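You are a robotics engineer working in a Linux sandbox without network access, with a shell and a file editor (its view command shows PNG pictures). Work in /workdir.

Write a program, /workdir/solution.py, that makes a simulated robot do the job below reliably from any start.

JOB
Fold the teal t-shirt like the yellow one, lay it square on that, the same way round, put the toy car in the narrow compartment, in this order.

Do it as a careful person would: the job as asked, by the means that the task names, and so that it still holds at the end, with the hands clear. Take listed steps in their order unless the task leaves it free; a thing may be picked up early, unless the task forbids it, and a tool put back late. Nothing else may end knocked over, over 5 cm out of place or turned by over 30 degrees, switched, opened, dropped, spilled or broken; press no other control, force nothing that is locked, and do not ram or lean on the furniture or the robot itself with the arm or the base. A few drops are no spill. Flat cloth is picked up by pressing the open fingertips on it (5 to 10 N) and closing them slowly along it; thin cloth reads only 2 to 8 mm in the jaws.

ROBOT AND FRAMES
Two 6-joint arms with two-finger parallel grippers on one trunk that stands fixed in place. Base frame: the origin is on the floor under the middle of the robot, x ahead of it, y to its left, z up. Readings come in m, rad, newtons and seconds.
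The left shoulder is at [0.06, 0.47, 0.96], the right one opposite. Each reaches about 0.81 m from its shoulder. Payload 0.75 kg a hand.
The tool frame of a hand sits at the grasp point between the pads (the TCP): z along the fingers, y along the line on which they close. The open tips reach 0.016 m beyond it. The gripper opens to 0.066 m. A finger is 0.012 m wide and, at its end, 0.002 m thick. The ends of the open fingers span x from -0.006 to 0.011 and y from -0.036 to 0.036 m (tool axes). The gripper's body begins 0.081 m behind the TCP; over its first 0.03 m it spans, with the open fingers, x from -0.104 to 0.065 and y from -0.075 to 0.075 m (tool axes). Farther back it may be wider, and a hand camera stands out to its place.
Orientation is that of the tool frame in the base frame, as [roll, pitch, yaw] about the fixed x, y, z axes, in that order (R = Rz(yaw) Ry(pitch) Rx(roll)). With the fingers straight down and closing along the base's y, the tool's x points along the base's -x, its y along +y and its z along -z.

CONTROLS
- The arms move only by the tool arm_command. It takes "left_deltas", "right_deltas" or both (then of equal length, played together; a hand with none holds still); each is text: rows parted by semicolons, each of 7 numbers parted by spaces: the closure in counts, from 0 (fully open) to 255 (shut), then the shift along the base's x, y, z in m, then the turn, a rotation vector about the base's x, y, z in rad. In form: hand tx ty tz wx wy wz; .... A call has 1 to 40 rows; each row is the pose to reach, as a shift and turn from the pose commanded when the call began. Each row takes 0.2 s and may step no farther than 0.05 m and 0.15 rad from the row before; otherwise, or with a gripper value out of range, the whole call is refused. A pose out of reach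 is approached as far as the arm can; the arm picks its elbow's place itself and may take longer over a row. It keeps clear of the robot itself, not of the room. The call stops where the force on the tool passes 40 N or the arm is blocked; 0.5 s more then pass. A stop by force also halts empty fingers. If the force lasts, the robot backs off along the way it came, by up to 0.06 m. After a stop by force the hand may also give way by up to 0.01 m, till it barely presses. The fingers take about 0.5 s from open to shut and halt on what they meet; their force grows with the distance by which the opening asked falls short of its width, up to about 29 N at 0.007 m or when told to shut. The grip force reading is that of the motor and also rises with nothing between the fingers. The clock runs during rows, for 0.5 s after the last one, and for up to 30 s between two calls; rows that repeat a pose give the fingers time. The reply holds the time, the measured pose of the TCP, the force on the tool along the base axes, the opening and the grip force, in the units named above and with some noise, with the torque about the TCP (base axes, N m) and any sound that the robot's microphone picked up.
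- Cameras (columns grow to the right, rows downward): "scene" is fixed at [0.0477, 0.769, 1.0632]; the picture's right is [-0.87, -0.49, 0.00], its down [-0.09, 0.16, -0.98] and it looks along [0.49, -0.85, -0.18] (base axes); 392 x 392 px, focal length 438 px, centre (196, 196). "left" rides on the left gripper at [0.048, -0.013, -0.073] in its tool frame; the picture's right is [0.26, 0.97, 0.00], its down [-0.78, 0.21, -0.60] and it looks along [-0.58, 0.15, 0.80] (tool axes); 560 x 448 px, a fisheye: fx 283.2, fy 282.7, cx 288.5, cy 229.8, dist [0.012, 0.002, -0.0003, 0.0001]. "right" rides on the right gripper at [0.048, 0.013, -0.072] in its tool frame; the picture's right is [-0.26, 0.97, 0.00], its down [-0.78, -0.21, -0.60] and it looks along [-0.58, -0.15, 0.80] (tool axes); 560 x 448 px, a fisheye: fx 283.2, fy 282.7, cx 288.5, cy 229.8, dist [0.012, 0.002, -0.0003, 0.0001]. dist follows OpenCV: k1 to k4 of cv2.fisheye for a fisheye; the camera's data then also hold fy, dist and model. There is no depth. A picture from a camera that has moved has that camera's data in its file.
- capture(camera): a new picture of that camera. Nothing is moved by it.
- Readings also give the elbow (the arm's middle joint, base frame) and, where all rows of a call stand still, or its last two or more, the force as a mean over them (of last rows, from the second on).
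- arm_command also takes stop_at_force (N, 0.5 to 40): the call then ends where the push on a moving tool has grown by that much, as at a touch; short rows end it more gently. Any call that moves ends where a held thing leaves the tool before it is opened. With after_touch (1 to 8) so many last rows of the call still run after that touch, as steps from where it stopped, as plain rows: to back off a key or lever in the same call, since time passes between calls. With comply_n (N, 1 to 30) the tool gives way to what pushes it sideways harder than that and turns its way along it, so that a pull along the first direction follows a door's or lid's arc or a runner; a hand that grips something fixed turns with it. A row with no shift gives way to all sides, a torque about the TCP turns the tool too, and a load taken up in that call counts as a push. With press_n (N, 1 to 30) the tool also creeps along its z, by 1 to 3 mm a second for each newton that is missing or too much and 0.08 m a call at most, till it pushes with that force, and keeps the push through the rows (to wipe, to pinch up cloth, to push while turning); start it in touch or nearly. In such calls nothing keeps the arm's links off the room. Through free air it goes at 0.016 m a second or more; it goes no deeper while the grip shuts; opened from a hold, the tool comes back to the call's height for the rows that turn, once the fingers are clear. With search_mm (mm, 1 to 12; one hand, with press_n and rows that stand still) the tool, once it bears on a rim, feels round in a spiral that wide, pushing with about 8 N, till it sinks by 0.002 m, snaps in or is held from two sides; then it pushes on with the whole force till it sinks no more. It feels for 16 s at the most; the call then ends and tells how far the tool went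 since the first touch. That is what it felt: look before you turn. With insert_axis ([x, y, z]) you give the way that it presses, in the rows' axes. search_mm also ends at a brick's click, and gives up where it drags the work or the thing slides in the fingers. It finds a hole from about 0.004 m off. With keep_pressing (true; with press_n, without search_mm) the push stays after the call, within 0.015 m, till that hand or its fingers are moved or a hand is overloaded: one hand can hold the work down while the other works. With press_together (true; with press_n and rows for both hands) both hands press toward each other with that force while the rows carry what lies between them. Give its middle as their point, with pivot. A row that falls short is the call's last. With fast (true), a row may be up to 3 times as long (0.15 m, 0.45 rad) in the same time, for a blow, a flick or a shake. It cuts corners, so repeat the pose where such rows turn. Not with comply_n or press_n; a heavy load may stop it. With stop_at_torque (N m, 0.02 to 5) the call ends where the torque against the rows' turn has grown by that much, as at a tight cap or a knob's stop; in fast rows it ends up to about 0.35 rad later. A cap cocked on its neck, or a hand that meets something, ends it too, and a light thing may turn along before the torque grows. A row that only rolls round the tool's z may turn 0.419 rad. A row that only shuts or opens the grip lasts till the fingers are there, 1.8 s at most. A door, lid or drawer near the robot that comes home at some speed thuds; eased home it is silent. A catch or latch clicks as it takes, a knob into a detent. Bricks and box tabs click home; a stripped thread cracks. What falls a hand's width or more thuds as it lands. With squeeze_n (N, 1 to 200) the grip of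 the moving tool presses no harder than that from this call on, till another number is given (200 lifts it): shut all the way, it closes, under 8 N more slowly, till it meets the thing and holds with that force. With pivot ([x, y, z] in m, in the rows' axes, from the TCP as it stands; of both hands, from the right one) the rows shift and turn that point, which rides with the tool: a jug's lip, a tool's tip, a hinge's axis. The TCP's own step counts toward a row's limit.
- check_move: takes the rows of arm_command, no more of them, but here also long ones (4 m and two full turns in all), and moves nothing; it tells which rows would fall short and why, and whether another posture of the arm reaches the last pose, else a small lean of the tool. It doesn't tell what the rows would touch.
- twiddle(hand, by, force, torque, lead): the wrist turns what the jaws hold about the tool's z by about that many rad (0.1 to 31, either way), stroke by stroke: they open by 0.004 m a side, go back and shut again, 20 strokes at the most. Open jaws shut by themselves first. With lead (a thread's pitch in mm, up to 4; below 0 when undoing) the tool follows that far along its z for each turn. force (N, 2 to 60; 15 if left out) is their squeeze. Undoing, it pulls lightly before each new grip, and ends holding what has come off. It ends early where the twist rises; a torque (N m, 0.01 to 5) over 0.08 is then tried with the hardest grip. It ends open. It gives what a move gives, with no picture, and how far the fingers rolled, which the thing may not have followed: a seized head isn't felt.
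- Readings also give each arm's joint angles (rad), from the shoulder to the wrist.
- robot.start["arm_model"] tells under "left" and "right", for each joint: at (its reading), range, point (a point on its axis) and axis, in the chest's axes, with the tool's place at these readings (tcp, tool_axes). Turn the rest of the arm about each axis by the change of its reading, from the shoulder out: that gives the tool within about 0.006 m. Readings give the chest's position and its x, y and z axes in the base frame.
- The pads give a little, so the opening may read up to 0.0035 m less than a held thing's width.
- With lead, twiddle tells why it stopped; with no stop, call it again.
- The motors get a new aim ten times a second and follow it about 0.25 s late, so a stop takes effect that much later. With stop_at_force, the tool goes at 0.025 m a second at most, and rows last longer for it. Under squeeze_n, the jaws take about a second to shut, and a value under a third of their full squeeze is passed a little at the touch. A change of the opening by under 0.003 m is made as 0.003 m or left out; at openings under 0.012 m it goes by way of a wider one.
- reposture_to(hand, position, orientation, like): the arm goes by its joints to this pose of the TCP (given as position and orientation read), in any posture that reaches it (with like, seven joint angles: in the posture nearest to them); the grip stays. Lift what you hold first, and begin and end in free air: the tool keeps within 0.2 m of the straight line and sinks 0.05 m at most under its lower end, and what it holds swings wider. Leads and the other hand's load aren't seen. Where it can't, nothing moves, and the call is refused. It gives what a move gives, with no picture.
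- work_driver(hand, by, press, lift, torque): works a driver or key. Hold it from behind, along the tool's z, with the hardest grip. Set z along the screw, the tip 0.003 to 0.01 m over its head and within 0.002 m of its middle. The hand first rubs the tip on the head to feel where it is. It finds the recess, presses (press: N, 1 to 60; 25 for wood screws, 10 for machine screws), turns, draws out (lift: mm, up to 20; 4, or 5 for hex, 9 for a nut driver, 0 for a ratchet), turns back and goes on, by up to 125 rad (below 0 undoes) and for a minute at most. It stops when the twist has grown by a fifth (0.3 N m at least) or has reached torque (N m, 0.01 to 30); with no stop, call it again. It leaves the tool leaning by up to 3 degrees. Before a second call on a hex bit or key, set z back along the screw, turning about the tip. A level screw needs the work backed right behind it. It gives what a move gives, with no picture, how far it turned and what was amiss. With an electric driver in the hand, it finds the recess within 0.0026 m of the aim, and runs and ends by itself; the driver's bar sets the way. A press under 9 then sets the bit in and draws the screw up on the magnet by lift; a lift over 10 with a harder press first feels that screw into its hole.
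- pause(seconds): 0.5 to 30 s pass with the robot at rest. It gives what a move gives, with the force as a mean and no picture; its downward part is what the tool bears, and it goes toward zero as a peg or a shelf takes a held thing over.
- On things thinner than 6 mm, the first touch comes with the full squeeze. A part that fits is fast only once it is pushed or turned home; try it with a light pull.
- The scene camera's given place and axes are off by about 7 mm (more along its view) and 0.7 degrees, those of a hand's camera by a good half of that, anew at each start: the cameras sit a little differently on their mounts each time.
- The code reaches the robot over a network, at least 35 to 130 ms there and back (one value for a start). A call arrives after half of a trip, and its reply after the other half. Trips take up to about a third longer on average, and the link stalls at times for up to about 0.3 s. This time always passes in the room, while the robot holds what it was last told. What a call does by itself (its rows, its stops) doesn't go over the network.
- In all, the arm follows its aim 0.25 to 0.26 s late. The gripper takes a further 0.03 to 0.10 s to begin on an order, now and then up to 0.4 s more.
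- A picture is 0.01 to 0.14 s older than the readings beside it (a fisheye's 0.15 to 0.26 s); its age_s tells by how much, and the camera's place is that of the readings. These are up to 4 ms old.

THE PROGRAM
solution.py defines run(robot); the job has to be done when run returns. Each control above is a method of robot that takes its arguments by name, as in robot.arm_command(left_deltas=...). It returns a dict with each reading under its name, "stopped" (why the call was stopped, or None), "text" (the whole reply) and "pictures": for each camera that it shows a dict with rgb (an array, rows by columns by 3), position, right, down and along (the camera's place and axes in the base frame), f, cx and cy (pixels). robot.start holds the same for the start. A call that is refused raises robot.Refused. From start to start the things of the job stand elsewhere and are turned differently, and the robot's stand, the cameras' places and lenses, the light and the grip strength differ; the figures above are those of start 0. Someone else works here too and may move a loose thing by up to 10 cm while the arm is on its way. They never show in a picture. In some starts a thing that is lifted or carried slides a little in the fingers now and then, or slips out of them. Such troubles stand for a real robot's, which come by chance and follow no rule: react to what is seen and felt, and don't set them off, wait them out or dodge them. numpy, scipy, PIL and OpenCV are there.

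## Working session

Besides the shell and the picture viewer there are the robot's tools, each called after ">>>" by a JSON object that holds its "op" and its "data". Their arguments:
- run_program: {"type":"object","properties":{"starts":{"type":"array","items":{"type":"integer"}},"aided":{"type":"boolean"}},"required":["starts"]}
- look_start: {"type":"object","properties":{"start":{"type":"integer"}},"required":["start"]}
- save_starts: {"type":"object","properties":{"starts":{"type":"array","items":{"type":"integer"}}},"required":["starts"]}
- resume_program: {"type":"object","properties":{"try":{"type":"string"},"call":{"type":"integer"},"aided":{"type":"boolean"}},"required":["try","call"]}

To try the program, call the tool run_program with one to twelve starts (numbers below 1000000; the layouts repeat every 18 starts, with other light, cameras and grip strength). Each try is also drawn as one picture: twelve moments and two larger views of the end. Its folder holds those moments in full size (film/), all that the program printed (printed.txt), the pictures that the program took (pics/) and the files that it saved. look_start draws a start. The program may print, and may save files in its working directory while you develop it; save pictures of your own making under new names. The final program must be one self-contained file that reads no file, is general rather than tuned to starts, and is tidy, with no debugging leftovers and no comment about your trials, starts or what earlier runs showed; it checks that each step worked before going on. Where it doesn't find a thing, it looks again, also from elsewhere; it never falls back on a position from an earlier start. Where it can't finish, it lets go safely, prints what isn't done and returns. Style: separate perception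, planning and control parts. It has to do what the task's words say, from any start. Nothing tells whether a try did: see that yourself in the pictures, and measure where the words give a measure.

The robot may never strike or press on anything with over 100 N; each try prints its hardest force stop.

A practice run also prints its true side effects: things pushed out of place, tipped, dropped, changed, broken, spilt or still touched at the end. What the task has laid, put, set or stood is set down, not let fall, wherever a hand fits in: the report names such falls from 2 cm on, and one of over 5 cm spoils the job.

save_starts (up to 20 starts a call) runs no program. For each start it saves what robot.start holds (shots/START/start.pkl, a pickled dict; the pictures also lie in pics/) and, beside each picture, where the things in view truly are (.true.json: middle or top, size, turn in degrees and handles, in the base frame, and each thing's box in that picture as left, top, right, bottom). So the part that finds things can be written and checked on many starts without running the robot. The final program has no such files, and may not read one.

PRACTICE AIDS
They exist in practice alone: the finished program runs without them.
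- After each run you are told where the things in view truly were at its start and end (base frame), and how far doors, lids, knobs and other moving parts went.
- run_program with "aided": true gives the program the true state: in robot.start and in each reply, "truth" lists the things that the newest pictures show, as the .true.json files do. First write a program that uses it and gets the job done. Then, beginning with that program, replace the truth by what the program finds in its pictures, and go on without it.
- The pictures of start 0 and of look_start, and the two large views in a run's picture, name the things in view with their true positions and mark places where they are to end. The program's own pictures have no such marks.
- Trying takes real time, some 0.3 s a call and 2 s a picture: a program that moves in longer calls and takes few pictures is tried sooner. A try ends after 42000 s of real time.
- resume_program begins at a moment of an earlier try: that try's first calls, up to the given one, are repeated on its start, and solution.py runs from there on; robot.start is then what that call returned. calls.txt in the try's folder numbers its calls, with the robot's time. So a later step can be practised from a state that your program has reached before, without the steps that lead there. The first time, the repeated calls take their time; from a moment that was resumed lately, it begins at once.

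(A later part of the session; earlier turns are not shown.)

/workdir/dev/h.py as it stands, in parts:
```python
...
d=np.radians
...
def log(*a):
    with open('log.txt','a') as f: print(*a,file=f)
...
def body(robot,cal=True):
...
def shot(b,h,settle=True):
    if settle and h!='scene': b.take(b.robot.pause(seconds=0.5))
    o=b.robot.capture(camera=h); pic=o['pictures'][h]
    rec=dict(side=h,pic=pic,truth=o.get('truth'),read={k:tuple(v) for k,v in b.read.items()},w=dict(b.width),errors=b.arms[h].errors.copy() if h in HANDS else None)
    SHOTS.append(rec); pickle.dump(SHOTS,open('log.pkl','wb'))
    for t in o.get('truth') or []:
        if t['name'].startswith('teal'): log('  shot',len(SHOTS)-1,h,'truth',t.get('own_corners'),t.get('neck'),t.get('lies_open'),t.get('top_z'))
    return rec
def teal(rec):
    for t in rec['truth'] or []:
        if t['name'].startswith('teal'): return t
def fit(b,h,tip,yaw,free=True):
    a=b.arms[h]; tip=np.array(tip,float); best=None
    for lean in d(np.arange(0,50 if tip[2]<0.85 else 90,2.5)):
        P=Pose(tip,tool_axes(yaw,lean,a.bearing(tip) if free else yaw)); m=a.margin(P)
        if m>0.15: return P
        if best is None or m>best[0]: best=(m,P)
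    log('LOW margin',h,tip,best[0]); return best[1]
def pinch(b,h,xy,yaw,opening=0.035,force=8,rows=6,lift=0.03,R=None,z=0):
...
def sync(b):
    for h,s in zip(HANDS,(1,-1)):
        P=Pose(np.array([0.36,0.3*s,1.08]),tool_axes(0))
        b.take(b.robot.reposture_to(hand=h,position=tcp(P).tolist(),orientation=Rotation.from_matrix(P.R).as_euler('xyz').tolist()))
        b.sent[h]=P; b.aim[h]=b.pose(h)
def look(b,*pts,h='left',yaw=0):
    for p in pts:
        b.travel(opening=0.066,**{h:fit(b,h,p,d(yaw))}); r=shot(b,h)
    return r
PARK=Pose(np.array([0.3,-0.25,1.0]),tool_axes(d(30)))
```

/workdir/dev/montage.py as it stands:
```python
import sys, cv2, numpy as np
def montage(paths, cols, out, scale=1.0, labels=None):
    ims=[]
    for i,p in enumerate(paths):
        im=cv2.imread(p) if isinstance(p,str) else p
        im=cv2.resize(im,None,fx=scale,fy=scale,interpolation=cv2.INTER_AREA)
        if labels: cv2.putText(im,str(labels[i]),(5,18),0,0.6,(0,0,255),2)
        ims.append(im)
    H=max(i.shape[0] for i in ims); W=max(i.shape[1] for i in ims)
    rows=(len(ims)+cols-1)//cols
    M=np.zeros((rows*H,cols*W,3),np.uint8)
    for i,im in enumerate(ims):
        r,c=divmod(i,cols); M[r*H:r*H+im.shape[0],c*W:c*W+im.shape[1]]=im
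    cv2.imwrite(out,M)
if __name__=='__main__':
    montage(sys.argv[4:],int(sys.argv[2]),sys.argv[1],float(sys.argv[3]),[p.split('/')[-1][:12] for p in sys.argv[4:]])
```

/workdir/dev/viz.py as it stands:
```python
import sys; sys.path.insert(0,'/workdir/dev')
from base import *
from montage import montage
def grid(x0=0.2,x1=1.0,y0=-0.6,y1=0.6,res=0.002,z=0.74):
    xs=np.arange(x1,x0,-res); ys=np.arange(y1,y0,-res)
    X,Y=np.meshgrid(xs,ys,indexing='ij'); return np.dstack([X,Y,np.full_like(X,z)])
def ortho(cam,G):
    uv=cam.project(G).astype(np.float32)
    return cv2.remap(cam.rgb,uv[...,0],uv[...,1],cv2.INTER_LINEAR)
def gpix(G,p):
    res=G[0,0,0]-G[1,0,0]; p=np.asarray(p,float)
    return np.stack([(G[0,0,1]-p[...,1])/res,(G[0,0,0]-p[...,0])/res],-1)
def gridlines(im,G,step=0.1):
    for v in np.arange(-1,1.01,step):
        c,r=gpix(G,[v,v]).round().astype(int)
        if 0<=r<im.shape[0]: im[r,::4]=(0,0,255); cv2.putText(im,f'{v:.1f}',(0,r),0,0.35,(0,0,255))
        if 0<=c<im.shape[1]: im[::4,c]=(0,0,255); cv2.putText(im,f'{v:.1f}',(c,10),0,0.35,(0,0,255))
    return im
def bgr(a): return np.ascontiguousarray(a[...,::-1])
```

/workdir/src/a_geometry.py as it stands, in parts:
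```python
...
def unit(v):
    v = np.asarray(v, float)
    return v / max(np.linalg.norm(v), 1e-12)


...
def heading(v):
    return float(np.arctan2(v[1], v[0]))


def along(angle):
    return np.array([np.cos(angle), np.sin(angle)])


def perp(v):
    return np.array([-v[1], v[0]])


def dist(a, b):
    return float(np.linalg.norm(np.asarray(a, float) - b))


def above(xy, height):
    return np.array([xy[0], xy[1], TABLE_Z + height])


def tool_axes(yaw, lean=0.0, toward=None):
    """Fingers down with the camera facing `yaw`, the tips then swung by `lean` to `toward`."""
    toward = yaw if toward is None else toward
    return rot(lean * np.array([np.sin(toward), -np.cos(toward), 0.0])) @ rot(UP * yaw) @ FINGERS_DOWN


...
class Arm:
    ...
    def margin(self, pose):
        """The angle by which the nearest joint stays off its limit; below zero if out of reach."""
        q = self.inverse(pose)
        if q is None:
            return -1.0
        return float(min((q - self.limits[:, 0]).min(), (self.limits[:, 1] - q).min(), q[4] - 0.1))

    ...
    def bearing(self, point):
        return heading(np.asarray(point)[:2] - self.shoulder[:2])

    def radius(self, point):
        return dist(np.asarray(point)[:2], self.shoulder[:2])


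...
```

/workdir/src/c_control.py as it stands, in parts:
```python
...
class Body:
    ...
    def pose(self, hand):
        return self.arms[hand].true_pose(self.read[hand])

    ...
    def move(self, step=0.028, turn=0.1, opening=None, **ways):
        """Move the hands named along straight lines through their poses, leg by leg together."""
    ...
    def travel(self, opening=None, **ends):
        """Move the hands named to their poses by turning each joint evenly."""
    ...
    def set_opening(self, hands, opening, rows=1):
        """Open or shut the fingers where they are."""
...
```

View /workdir/dev/t.png

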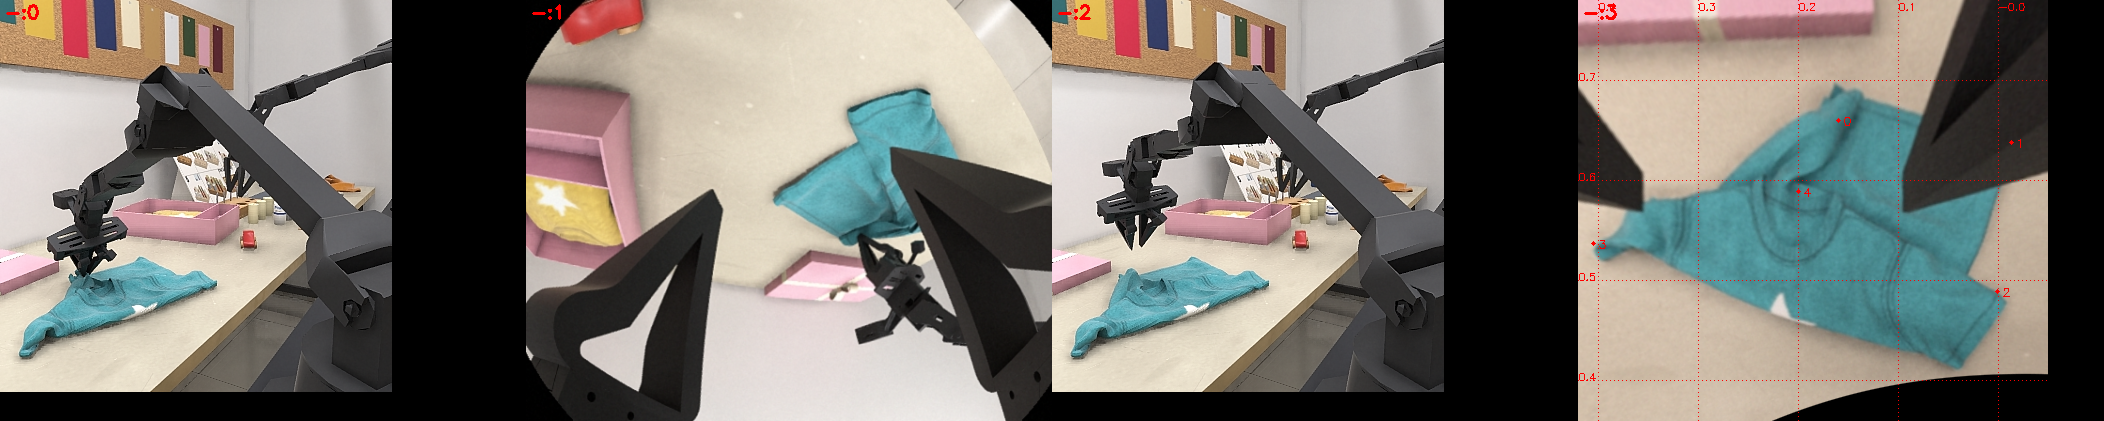

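```bash
cd /workdir; cat > solution.py <<'E'
import sys; sys.path.insert(0,'/workdir/dev')
from h import *
def run(robot):
    b=body(robot); sync(b)
    b.travel(right=Pose(np.array([0.3,-0.3,1.0]),tool_axes(0)))
    t=teal(shot(b,'left')); c=np.array(t['own_corners'][3]); m=np.array(t['centre'])
    u=unit((m-c)[:2]); p=c[:2]+u*0.015
    pinch(b,'left',p,heading(u))
    L=lambda x,y,h,yaw: fit(b,'left',above((x,y),h),d(yaw))
    b.move(left=[L(0.50,0.33,0.25,-30),L(0.47,0.2,0.47,-60),L(0.45,-0.06,0.47,-90)])
    shot(b,'scene')
    b.move(left=[L(0.45,0.08,0.385,-90),L(0.45,0.30,0.17,-90),L(0.45,0.36,0.14,-90)])
    b.travel(right=fit(b,'right',(0.42,-0.05,0.98),d(70)))
    t=teal(shot(b,'right')); shot(b,'scene')
    c=np.array(t['own_corners'][1])[:2]; u=unit(b.aim['left'].tip[:2]-c)
    pinch(b,'right',c+0.012*u,heading(u))
    def both(*legs):
        b.move(left=[fit(b,'left',above((x,y+g/2),h),d(-90)) for x,y,g,h in legs],right=[fit(b,'right',above((x,y-g/2),h),d(90)) for x,y,g,h in legs])
    both((0.48,0.19,0.36,0.2),(0.55,0.18,0.39,0.32),(0.64,0.17,0.39,0.30))
    shot(b,'scene')
    both((0.56,0.18,0.39,0.23),(0.41,0.19,0.39,0.06),(0.36,0.19,0.39,0.015))
    b.set_opening(['left'],0.03); b.move(left=L(0.36,0.39,0.1,-90))
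    look(b,(0.38,0.22,1.08))
E
```

```text
(no output)
```

>>> {"op": "run_program", "data": {"starts": [0], "aided": true}}

```text
start 0: the program ran to its end; ended at 50 s after 30 calls; force stops 0; side effects: gift tee is still touched; picture: runs/019_start0/film.png
truly, at the start (base frame, m): teal t-shirt middle [0.573, 0.34, 0.762], its own corners (two of the hem, then the upper outer ends) [[0.488, 0.322, 0.742], [0.578, 0.256, 0.741], [0.635, 0.278, 0.741], [0.464, 0.392, 0.741]], the middle of its top edge [0.634, 0.346, 0.742], 26% lying open; toy car middle [0.475, -0.253, 0.759], turned 115.0 degrees
truly, at the end (base frame, m): teal t-shirt middle [0.432, 0.147, 0.748], its own corners (two of the hem, then the upper outer ends) [[0.536, 0.168, 0.745], [0.454, -0.023, 0.742], [0.541, 0.0, 0.743], [0.356, 0.391, 0.754]], the middle of its top edge [0.512, 0.225, 0.746], 54% lying open; toy car middle [0.475, -0.253, 0.759], turned 115.0 degrees; narrow compartment top [0.601, -0.318, 0.77], turned -82.0 degrees; pink gift box middle [0.721, -0.301, 0.774], turned -82.0 degrees
```

```bash
cd /workdir; cat > dev/last.sh <<'E'
r=$(ls -d /workdir/runs/* | tail -1); grep -E "PINCH|shot|LOW|stopped|SHORT|NOTE" $r/log.txt | cut -c1-200; tail -2 $r/log.txt | cut -c1-170; tail -1 $r/calls.txt
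E
sh dev/last.sh; python3 dev/tv.py - 1,2,4,5 0.28,0.78,-0.12,0.48,0.0013,0.748 4
```

```text
  shot 0 left truth [[0.488, 0.322, 0.742], [0.578, 0.256, 0.741], [0.635, 0.278, 0.741], [0.464, 0.392, 0.741]] [0.634, 0.346, 0.742] 0.26 0.8
PINCH left [0.4775 0.3855] 0.0029 29.0
  shot 1 scene truth [[0.519, -0.092, 0.933], [0.387, -0.114, 0.784], [0.446, -0.093, 0.814], [0.453, -0.048, 1.195]] [0.514, -0.095, 1.028] 0.14 1.223
  shot 2 right truth [[0.479, 0.189, 0.741], [0.414, 0.013, 0.742], [0.442, 0.041, 0.742], [0.453, 0.379, 0.881]] [0.462, 0.209, 0.76] 0.37 0.891
  shot 3 scene truth [[0.479, 0.189, 0.741], [0.414, 0.013, 0.742], [0.442, 0.041, 0.742], [0.453, 0.379, 0.881]] [0.462, 0.209, 0.76] 0.37 0.891
PINCH right [0.4152 0.0249] 0.0021 29.2
  shot 4 scene truth [[0.638, 0.161, 0.821], [0.636, -0.023, 0.93], [0.673, -0.011, 0.855], [0.64, 0.382, 1.042]] [0.664, 0.213, 0.89] 0.19 1.054
  shot 5 left truth [[0.536, 0.168, 0.745], [0.454, -0.023, 0.742], [0.541, 0.0, 0.743], [0.356, 0.391, 0.754]] [0.512, 0.225, 0.746] 0.54 0.768
  t=49.3 (448s) left tip=[0.3805 0.2206 1.0772] e=[ 0.4  0.6 -2.9] eR=[ 0.1 -0.  -0.3] w=0.0657 gf=0.0 F=[-11.2, 9.6, -8.9]  
  shot 5 left truth [[0.536, 0.168, 0.745], [0.454, -0.023, 0.742], [0.541, 0.0, 0.743], [0.356, 0.391, 0.754]] [0.512, 0.225, 0.746] 0.54 0.768
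30 50.4 s capture
```

View /workdir/dev/t.png

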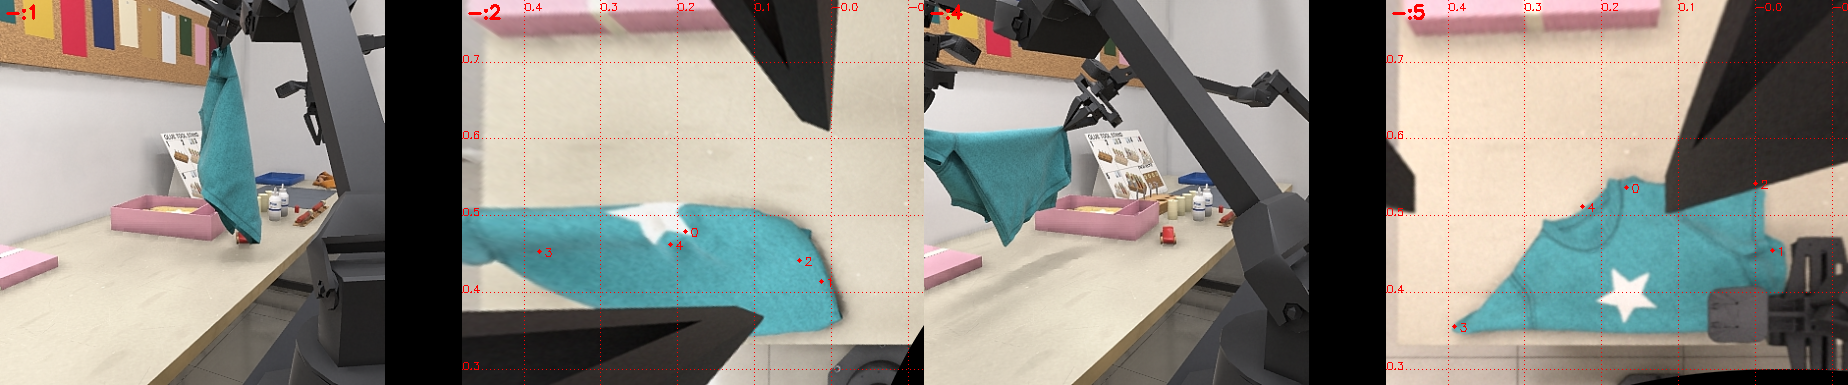

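```bash
cd /workdir; cat >> dev/h.py <<'E'
def slide(b,h,p,q,yaw,turn,force=6,opening=0.066,z=0.003):
    a=b.arms[h]; p=np.array(p,float); q=np.array(q,float)
    b.travel(opening=opening,**{h:Pose(above(p,0.06),tool_axes(yaw))})
    dep=lambda x: z-force*a.radius(x)**2/310
    b.move(step=0.012,**{h:Pose(above(p,dep(p)),tool_axes(yaw))})
    b.move(step=0.02,turn=0.08,**{h:Pose(above(q,dep(q)),tool_axes(yaw+turn))})
    b.move(**{h:Pose(above(q,0.07),tool_axes(yaw+turn))})
def release(b,hands,opening=0.03,up=0.08):
    b.set_opening(hands,opening); b.move(**{h:Pose(b.aim[h].tip+UP*up,b.aim[h].R) for h in hands})
E
cat > solution.py <<'E'
import sys; sys.path.insert(0,'/workdir/dev')
from h import *
def run(robot):
    b=body(robot)
    release(b,['right']); b.travel(right=PARK)
    look(b,(0.38,0.16,1.08))
    slide(b,'left',(0.44,0.15),(0.47,0.13),d(10),d(-45))
    look(b,(0.38,0.16,1.08))
E
```

```text
(no output)
```

>>> {"op": "resume_program", "data": {"try": "019_start0", "call": 30, "aided": true}}

```text
start 0: the program ran to its end; ended at 68 s after 13 calls; force stops 0; side effects: none; picture: runs/020_start0/film.png
truly, at the start (base frame, m): teal t-shirt middle [0.573, 0.34, 0.762], its own corners (two of the hem, then the upper outer ends) [[0.488, 0.322, 0.742], [0.578, 0.256, 0.741], [0.635, 0.278, 0.741], [0.464, 0.392, 0.741]], the middle of its top edge [0.634, 0.346, 0.742], 26% lying open; toy car middle [0.475, -0.253, 0.759], turned 115.0 degrees
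truly, at the end (base frame, m): teal t-shirt middle [0.463, 0.135, 0.748], its own corners (two of the hem, then the upper outer ends) [[0.557, 0.088, 0.746], [0.372, -0.009, 0.742], [0.454, -0.048, 0.744], [0.548, 0.375, 0.754]], the middle of its top edge [0.575, 0.143, 0.747], 54% lying open; toy car middle [0.475, -0.253, 0.759], turned 115.0 degrees; narrow compartment top [0.601, -0.318, 0.77], turned -82.0 degrees; small glue bottle middle [0.485, -0.52, 0.793], turned -90.0 degrees; round paste brush middle [0.396, -0.554, 0.757], turned 0.0 degrees; spare roller sleeve middle [0.563, -0.495, 0.77], turned 90.0 degrees
```

```bash
cd /workdir; cat $(ls -d runs/* | tail -1)/log.txt | cut -c1-150 | tail -7; sh dev/last.sh | tail -1;  python3 dev/tv.py - all 0.24,0.7,-0.12,0.48,0.001,0.748 4
```

```text
  shot 0 left truth [[0.536, 0.169, 0.745], [0.455, -0.023, 0.742], [0.541, 0.0, 0.744], [0.356, 0.391, 0.754]] [0.512, 0.225, 0.746] 0.54 0.768
  t=59.0 (713s) left tip=[0.44   0.1513 0.799 ] e=[-0.1  1.2 -1. ] eR=[ 0.3  0.3 -0.1] w=0.0657 gf=0.1 F=[3.0, -3.0, 3.8]  
  t=60.8 (728s) left tip=[0.4413 0.1508 0.7408] e=[1.3 0.8 2.5] eR=[ 0.1 -0.2  0.3] w=0.0657 gf=0.0 F=[-1.3, 1.4, 11.0]  
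  t=63.3 (803s) left tip=[0.472  0.1291 0.7409] e=[ 2.  -0.9  3.4] eR=[-0.3 -0.4  0.4] w=0.0657 gf=0.0 F=[-15.6, 12.4, 8.6]  
  t=64.5 (827s) left tip=[0.4706 0.1317 0.8028] e=[ 0.6  1.7 -7.2] eR=[ 0.3  0.2 -0. ] w=0.0657 gf=0.1 F=[-2.4, 1.6, -6.9]  
  t=66.6 (830s) left tip=[0.3812 0.1598 1.075 ] e=[ 1.2 -0.3 -5.1] eR=[0.5 0.4 0. ] w=0.0657 gf=0.1 F=[-0.8, 2.4, -8.4]  
  shot 1 left truth [[0.557, 0.088, 0.746], [0.372, -0.009, 0.742], [0.454, -0.048, 0.744], [0.548, 0.375, 0.754]] [0.575, 0.143, 0.747] 0.54 0.767
43 67.7 s capture
```

View /workdir/dev/t.png

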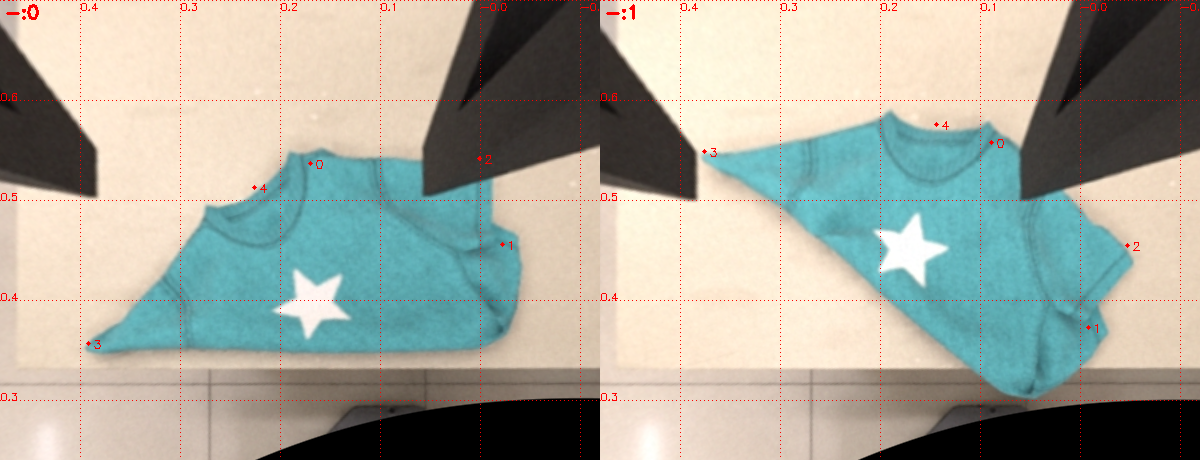

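```bash
cd /workdir; cat >> dev/h.py <<'E'
def pinch_R(b,h,xy,yaw):
    a=b.arms[h]; best=None
    for lean in d(np.arange(0,50,2.5)):
        s=1 if np.cos(yaw-a.bearing(xy))>0 else -1
        R=tool_axes(yaw,s*lean); m=min(a.margin(Pose(above(xy,k),R)) for k in (-0.01,0.06))
        if best is None or m>best[0]: best=(m,R)
        if m>0.15: break
    if best[0]<0.05: log('LOW pinch',h,xy,best[0])
    return best[1]
def pinch2(b,opening=0.03,force=7,rows=5,lift=0.02,**T):
    """T: hand -> (xy,yaw) or (xy,R)"""
    R={h:pinch_R(b,h,*T[h]) if np.ndim(T[h][1])==0 else T[h][1] for h in T}; P=lambda z,e=None:{h:Pose(above(T[h][0],z[h] if isinstance(z,dict) else z)-(e[h] if e else 0),R[h]) for h in T}
    b.travel(opening=opening,**P(0.075)); b.move(step=0.02,**P(0.025))
    e={h:b.pose(h).tip-b.aim[h].tip for h in T}
    for h in T: e[h][:2]+=along(b.arms[h].bearing(T[h][0]))*0.02*max(b.arms[h].radius(T[h][0])-0.4,0)
    b.move(step=0.009,**P({h:0.002-force*b.arms[h].radius(T[h][0])**2/310 for h in T},e))
    b.set_opening(list(T),SHUT,rows)
    at={h:b.pose(h).tip for h in T}
    if lift: b.move(step=0.015,**P(lift))
    for h in T: b.holding[h]=b.width[h]>EMPTY_WIDTH; log('PINCH',h,T[h][0],'at',at[h],b.width[h],b.grip_force[h])
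E
cat > solution.py <<'E'
import sys; sys.path.insert(0,'/workdir/dev')
from h import *
def run(robot):
    b=body(robot)
    pinch2(b,left=((0.548,0.262),d(-80)),right=((0.475,-0.004),d(45)))
    def both(*legs):
        b.move(left=[fit(b,'left',above((x,y+g/2),h),d(-80)) for x,y,g,h in legs],right=[fit(b,'right',above((x,y-g/2),h),d(70)) for x,y,g,h in legs])
    both((0.5,0.13,0.265,0.2),(0.5,0.12,0.268,0.40),(0.67,0.09,0.268,0.37))
    shot(b,'scene')
    both((0.59,0.10,0.268,0.29),(0.40,0.12,0.268,0.06),(0.36,0.12,0.268,0.012))
    release(b,list(HANDS)); b.travel(right=PARK)
    look(b,(0.36,0.12,1.1)); shot(b,'scene')
E
```

```text
(no output)
```

>>> {"op": "resume_program", "data": {"try": "020_start0", "call": 43, "aided": true}}

```text
start 0: the program ran to its end; ended at 95 s after 15 calls; force stops 0; side effects: none; picture: runs/021_start0/film.png
truly, at the start (base frame, m): teal t-shirt middle [0.573, 0.34, 0.762], its own corners (two of the hem, then the upper outer ends) [[0.488, 0.322, 0.742], [0.578, 0.256, 0.741], [0.635, 0.278, 0.741], [0.464, 0.392, 0.741]], the middle of its top edge [0.634, 0.346, 0.742], 26% lying open; toy car middle [0.475, -0.253, 0.759], turned 115.0 degrees
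truly, at the end (base frame, m): teal t-shirt middle [0.454, 0.129, 0.748], its own corners (two of the hem, then the upper outer ends) [[0.636, 0.226, 0.742], [0.6, -0.029, 0.743], [0.373, -0.06, 0.76], [0.387, 0.305, 0.741]], the middle of its top edge [0.423, 0.152, 0.762], 74% lying open; toy car middle [0.475, -0.253, 0.759], turned 115.0 degrees; small glue bottle middle [0.485, -0.52, 0.793], turned -90.0 degrees; round paste brush middle [0.396, -0.554, 0.757], turned 0.0 degrees; spare roller sleeve middle [0.563, -0.495, 0.77], turned 90.0 degrees
```

```bash
cd /workdir; sh dev/last.sh;  python3 dev/tv.py - all 0.26,0.76,-0.16,0.42,0.001,0.745 4
```

```text
PINCH left (0.548, 0.262) at [0.5463 0.2612 0.7385] 0.0023 29.0
PINCH right (0.475, -0.004) at [ 0.4708 -0.0037  0.7377] 0.0027 29.2
  shot 0 scene truth [[0.668, 0.213, 0.78], [0.684, -0.045, 0.805], [0.682, -0.085, 1.091], [0.644, 0.285, 1.038]] [0.716, 0.114, 1.083] 0.18 1.128
  shot 1 left truth [[0.636, 0.226, 0.742], [0.6, -0.029, 0.743], [0.373, -0.06, 0.76], [0.387, 0.305, 0.741]] [0.423, 0.152, 0.762] 0.74 0.772
  shot 2 scene truth [[0.636, 0.226, 0.742], [0.6, -0.029, 0.743], [0.373, -0.06, 0.76], [0.387, 0.305, 0.741]] [0.423, 0.152, 0.762] 0.74 0.772
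  shot 1 left truth [[0.636, 0.226, 0.742], [0.6, -0.029, 0.743], [0.373, -0.06, 0.76], [0.387, 0.305, 0.741]] [0.423, 0.152, 0.762] 0.74 0.772
  shot 2 scene truth [[0.636, 0.226, 0.742], [0.6, -0.029, 0.743], [0.373, -0.06, 0.76], [0.387, 0.305, 0.741]] [0.423, 0.152, 0.762] 0.74 0.772
58 94.7 s capture
```

View /workdir/dev/t.png

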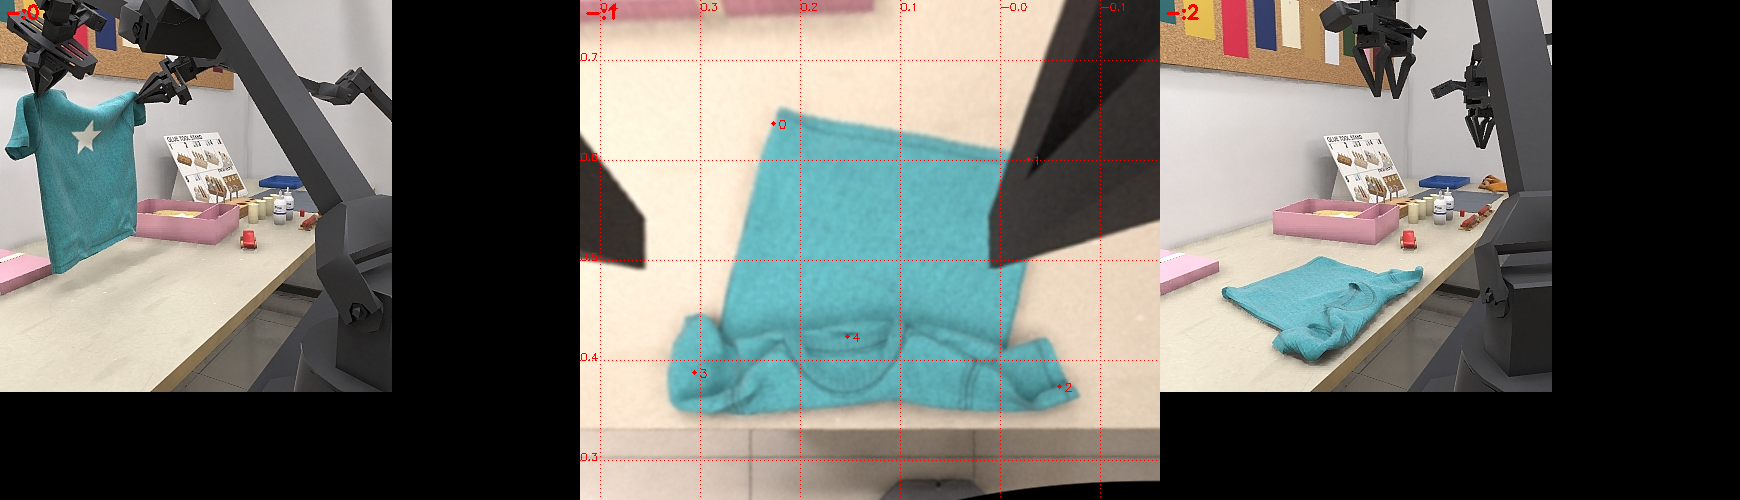

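```bash
cd /workdir; cat > solution.py <<'E'
import sys; sys.path.insert(0,'/workdir/dev')
from h import *
def run(robot):
    b=body(robot)
    slide(b,'left',(0.485,0.115),(0.52,0.14),d(-110),d(190))
    r=look(b,(0.36,0.12,1.1)); c=np.array(teal(r)['own_corners'])[:,:2]
    u=unit(c[1]-c[0]); v=-perp(u)
    pl=c[1]-0.008*u+0.006*v; pr=c[0]+0.008*u+0.0*v; g=dist(pl,pr)-0.004; log('NOTE gap',g)
    pinch2(b,left=(pl,heading(-u)),right=(pr,heading(u)))
    def both(*legs):
        b.move(left=[fit(b,'left',above((x,y+g/2),h),d(-90)) for x,y,h in legs],right=[fit(b,'right',above((x,y-g/2),h),d(90)) for x,y,h in legs])
    both((0.45,0.13,0.2),(0.55,0.12,0.42),(0.68,0.09,0.41))
    shot(b,'scene')
    both((0.60,0.10,0.335),(0.39,0.12,0.08),(0.345,0.12,0.012))
    release(b,list(HANDS)); b.travel(right=PARK)
    look(b,(0.38,0.12,1.1),(0.5,0.12,1.05)); shot(b,'scene')
E
```

```text
(no output)
```

>>> {"op": "resume_program", "data": {"try": "021_start0", "call": 58, "aided": true}}

```text
start 0: the program crashed; ended at 109 s after 7 calls; force stops 0; side effects: none; picture: runs/022_start0/film.png
truly, at the start (base frame, m): teal t-shirt middle [0.573, 0.34, 0.762], its own corners (two of the hem, then the upper outer ends) [[0.488, 0.322, 0.742], [0.578, 0.256, 0.741], [0.635, 0.278, 0.741], [0.464, 0.392, 0.741]], the middle of its top edge [0.634, 0.346, 0.742], 26% lying open; toy car middle [0.475, -0.253, 0.759], turned 115.0 degrees
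truly, at the end (base frame, m): teal t-shirt middle [0.503, 0.152, 0.75], its own corners (two of the hem, then the upper outer ends) [[0.655, 0.054, 0.742], [0.503, -0.022, 0.742], [0.35, 0.064, 0.76], [0.576, 0.312, 0.741]], the middle of its top edge [0.501, 0.198, 0.749], 56% lying open; toy car middle [0.475, -0.253, 0.759], turned 115.0 degrees; pink lid middle [0.865, 0.29, 0.765], turned 2.0 degrees; small glue bottle middle [0.485, -0.52, 0.793], turned -90.0 degrees; round paste brush middle [0.396, -0.554, 0.757], turned 0.0 degrees; spare roller sleeve middle [0.563, -0.495, 0.77], turned 90.0 degrees
Traceback (most recent call last):
  File "solution.py", line 9, in run
    pinch2(b,left=(pl,heading(-u)),right=(pr,heading(u)))
    ~~~~~~^^^^^^^^^^^^^^^^^^^^^^^^^^^^^^^^^^^^^^^^^^^^^^^
  File "/workdir/dev/h.py", line 108, in pinch2
    b.travel(opening=opening,**P(0.075)); b.move(step=0.02,**P(0.025))
    ~~~~~~~~^^^^^^^^^^^^^^^^^^^^^^^^^^^^
  File "/workdir/src/c_control.py", line 125, in travel
    raise Failure(f"the {h} arm does not reach {np.round(end.tip, 2)}")
h.Failure: the left arm does not reach [ 0.51 -0.01  0.82]
```

```bash
cd /workdir; sh dev/last.sh;  python3 dev/tv.py - 0,1,2,4 0.28,0.78,-0.16,0.42,0.0013,0.745 4
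```

```text
  t=105.8 (202s) left tip=[0.5077 0.1283 0.7388] e=[-12.3 -11.7   2. ] eR=[-0.1 -0.3 69.3] w=0.0659 gf=0.1 F=[-9.9, 6.5, 7.8]  SHORT  row 24 (row 24: joint 6 at its end (1 is at the shoulder); short b
  t=107.7 (209s) left tip=[0.5056 0.1296 0.8073] e=[ 145.5    9.5 -292.8] eR=[  0.6  -1.3 148.7] w=0.0659 gf=0.1 F=[-2.1, 2.4, -6.6]  SHORT n: row 1 (row 1: joint 6 at its end (1 is at the shoulder); 
  shot 0 left truth [[0.655, 0.054, 0.742], [0.503, -0.022, 0.742], [0.35, 0.064, 0.76], [0.576, 0.312, 0.741]] [0.501, 0.198, 0.749] 0.56 0.772
NOTE gap 0.1500580497043908
LOW pinch left [ 0.5075 -0.0131] -1.0
LOW pinch right [0.6478 0.0504] -1.0
LOW pinch left [ 0.5075 -0.0131] -1.0
LOW pinch right [0.6478 0.0504] -1.0
65 108.7 s captureTraceback (most recent call last):
  File "/workdir/dev/tv.py", line 19, in <module>
    raw=str(i).startswith('r'); i=int(str(i).lstrip('r')); r=L[i]
                                                             ~^^^
IndexError: list index out of range
```

View /workdir/dev/t.png

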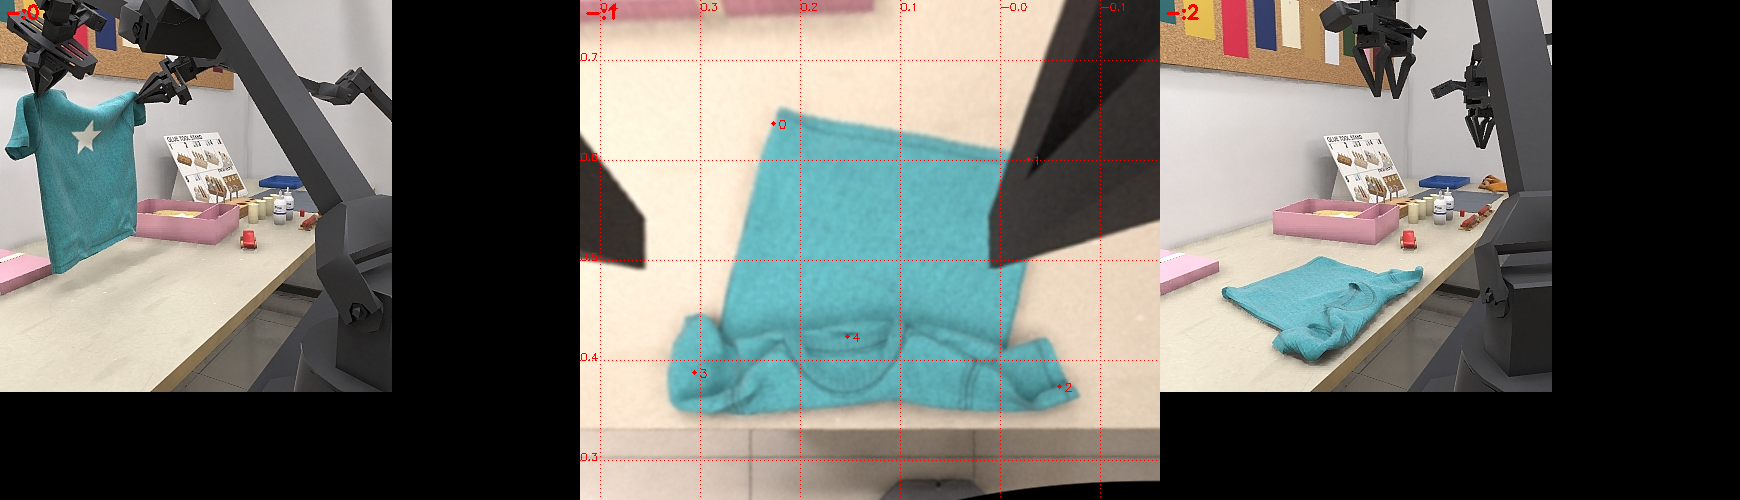

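```bash
cd /workdir; ls; ls dev src; cat src/a_geometry.py
```

```text
dev
pics
runs
shots
solution.py
src
start0
dev:
__pycache__
ba.py
base.py
fric.py
h.py
last.sh
layouts.py
lines.py
m0.png
m12.png
m6.png
montage.py
ms.png
show.py
t.png
t_kin.py
top.py
tv.py
u.png
viz.py

src:
a_geometry.py
c_control.py
"""Fold the teal t-shirt, lay it on the yellow one and put the toy car in the narrow compartment."""
import itertools
from collections import namedtuple

import cv2
import numpy as np
from scipy import ndimage
from scipy.optimize import least_squares, minimize
from scipy.spatial.transform import Rotation

# =====================================================================================
# Geometry
# =====================================================================================

HANDS = ("left", "right")
TABLE_Z = 0.74
TIP = 0.016                     # the fingertips lie this far beyond the TCP
FULL_OPENING = 0.066
UP = np.array([0.0, 0.0, 1.0])
FINGERS_DOWN = np.diag([-1.0, 1.0, -1.0])
rad = np.radians

Pose = namedtuple("Pose", "tip R")      # the point between the fingertips and the tool's axes


class Failure(Exception):
    """A step that could not be done."""


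def unit(v):
    v = np.asarray(v, float)
    return v / max(np.linalg.norm(v), 1e-12)


def rot(w):
    return cv2.Rodrigues(np.asarray(w, float).reshape(3, 1))[0]


def rotvec(R):
    return Rotation.from_matrix(R).as_rotvec()


def nearest_rotation(M):
    u, _, v = np.linalg.svd(M)
    return u @ v


def wrap(angle):
    return (angle + np.pi) % (2 * np.pi) - np.pi


def heading(v):
    return float(np.arctan2(v[1], v[0]))


def along(angle):
    return np.array([np.cos(angle), np.sin(angle)])


def perp(v):
    return np.array([-v[1], v[0]])


def dist(a, b):
    return float(np.linalg.norm(np.asarray(a, float) - b))


def above(xy, height):
    return np.array([xy[0], xy[1], TABLE_Z + height])


def tool_axes(yaw, lean=0.0, toward=None):
    """Fingers down with the camera facing `yaw`, the tips then swung by `lean` to `toward`."""
    toward = yaw if toward is None else toward
    return rot(lean * np.array([np.sin(toward), -np.cos(toward), 0.0])) @ rot(UP * yaw) @ FINGERS_DOWN


def between(a, b, t):
    return Pose(a.tip + t * (b.tip - a.tip), rot(t * rotvec(b.R @ a.R.T)) @ a.R)


class Arm:
    """Kinematics of one arm, and the errors between its readings and its true pose."""

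    LINK_MASSES = (0.8, 0.8, 0.9)

    def __init__(self, model, chest):
        real = [0, 1, 3, 4, 5, 6]
        self.q0 = np.array(model["at"])[real]
        self.limits = np.array(model["range"])[real]
        self.points = np.array(model["point"])[real] + chest
        self.axes = np.array([unit(a) for a in np.array(model["axis"])[real]])
        self.p0 = np.array(model["tcp"]) + chest
        self.R0 = nearest_rotation(np.array(model["tool_axes"]).T)
        self.shoulder = self.points[1]
        upper = self.points[2] - self.points[1]
        self.lengths = (np.linalg.norm(upper), dist(self.points[4], self.points[2]),
                        dist(self.p0, self.points[4]))
        self.sign = np.sign(self.axes[0, 2])
        self.bend = np.arctan2(upper[:2] @ along(self.sign * self.q0[0]), upper[2]) - self.q0[1]
        self.limits[2, 0] = self.bend + 0.1
        self.errors = np.zeros(18)      # joint offsets, joint sags, camera turn, camera shift

    def frames(self, q):
        """Points on the joints' axes, these axes, and the TCP's place and axes."""
        R, t, points, axes = np.eye(3), np.zeros(3), [], []
        for point, axis, angle in zip(self.points, self.axes, q - self.q0):
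            points.append(R @ point + t)
            axes.append(R @ axis)
            turn = rot(axis * angle)
            t, R = R @ (point - turn @ point) + t, R @ turn
        return np.array(points), np.array(axes), R @ self.p0 + t, R @ self.R0

    def forward(self, q):
        p, R = self.frames(q)[2:]
        return Pose(p + TIP * R[:, 2], R)

    def inverse(self, pose):
        l1, l2, l3 = self.lengths
        z = pose.R[:, 2]
        wrist = pose.tip - (l3 + TIP) * z - self.shoulder
        swing, reach = heading(wrist), np.linalg.norm(wrist)
        if not 0.05 < reach < l1 + l2:
            return None
        upper = (np.arctan2(np.hypot(*wrist[:2]), wrist[2])
                 - np.arccos((l1 ** 2 + reach ** 2 - l2 ** 2) / (2 * l1 * reach)))
        lower = upper + np.pi - np.arccos((l1 ** 2 + l2 ** 2 - reach ** 2) / (2 * l1 * l2))
        side = np.append(perp(along(swing)), 0.0)
        forearm = np.append(along(swing) * np.sin(lower), np.cos(lower))
        hinge = unit(np.cross(forearm, z))
        return np.array([
            self.sign * swing, upper - self.bend, lower - upper + self.bend,
            self.sign * np.arctan2(np.cross(side, hinge) @ forearm, side @ hinge),
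            np.arccos(np.clip(forearm @ z, -1, 1)),
            self.sign * np.arctan2(np.cross(hinge, pose.R[:, 1]) @ z, hinge @ pose.R[:, 1])])

    def margin(self, pose):
        """The angle by which the nearest joint stays off its limit; below zero if out of reach."""
        q = self.inverse(pose)
        if q is None:
            return -1.0
        return float(min((q - self.limits[:, 0]).min(), (self.limits[:, 1] - q).min(), q[4] - 0.1))

    def gravity_torque(self, q):
        points, axes, _, R = self.frames(q)
        centres = [(points[1] + points[2]) / 2, (points[2] + points[4]) / 2, points[4] + 0.09 * R[:, 2]]
        torque = np.zeros(6)
        for centre, mass, last in zip(centres, self.LINK_MASSES, (1, 2, 5)):
            moments = np.cross(centre - points[:last + 1], -9.81 * mass * UP)
            torque[:last + 1] += (moments * axes[:last + 1]).sum(1)
        return torque

    def joint_error(self, q):
        return self.errors[:6] + self.errors[6:12] * self.gravity_torque(q)

    def true_pose(self, read):
        q = self.inverse(read)
        return read if q is None else self.forward(q + self.joint_error(q))

    def bearing(self, point):
        return heading(np.asarray(point)[:2] - self.shoulder[:2])

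    def radius(self, point):
        return dist(np.asarray(point)[:2], self.shoulder[:2])


class Camera:
    """A picture with the place and the lens of its camera."""

    def __init__(self, picture):
        self.rgb = picture["rgb"]
        self.p = np.array(picture["position"], float)
        self.R = nearest_rotation(np.array([picture["right"], picture["down"], picture["along"]]).T)
        self.focal = np.array([picture["f"], picture.get("fy", picture["f"])])
        self.centre = np.array([picture["cx"], picture["cy"]])
        self.k = np.array(picture["dist"]) if "dist" in picture else None

    def stretch(self, angle):
        a2 = angle * angle
        return 1 + a2 * (self.k[0] + a2 * (self.k[1] + a2 * (self.k[2] + a2 * self.k[3])))

    def project(self, points):
        local = (np.asarray(points, float) - self.p) @ self.R
        if self.k is None:
            return local[..., :2] / np.maximum(local[..., 2:], 1e-6) * self.focal + self.centre
        off_axis = np.hypot(local[..., 0], local[..., 1])
        angle = np.arctan2(off_axis, local[..., 2])
        scale = angle * self.stretch(angle) / np.maximum(off_axis, 1e-9)
        return local[..., :2] * scale[..., None] * self.focal + self.centre

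    def own_rays(self, pixels):
        m = (np.asarray(pixels, float) - self.centre) / self.focal
        bent = np.maximum(np.linalg.norm(m, axis=-1), 1e-9)
        angle = np.arctan(bent)
        if self.k is not None:
            for _ in range(6):
                angle = bent / self.stretch(angle)
        return np.concatenate([m * (np.sin(angle) / bent)[..., None], np.cos(angle)[..., None]], -1)

    def rays(self, pixels):
        return self.own_rays(pixels) @ self.R.T

    def on_plane(self, pixels, z):
        d = self.rays(pixels)
        return self.p + d * ((z - self.p[2]) / d[..., 2])[..., None]
```

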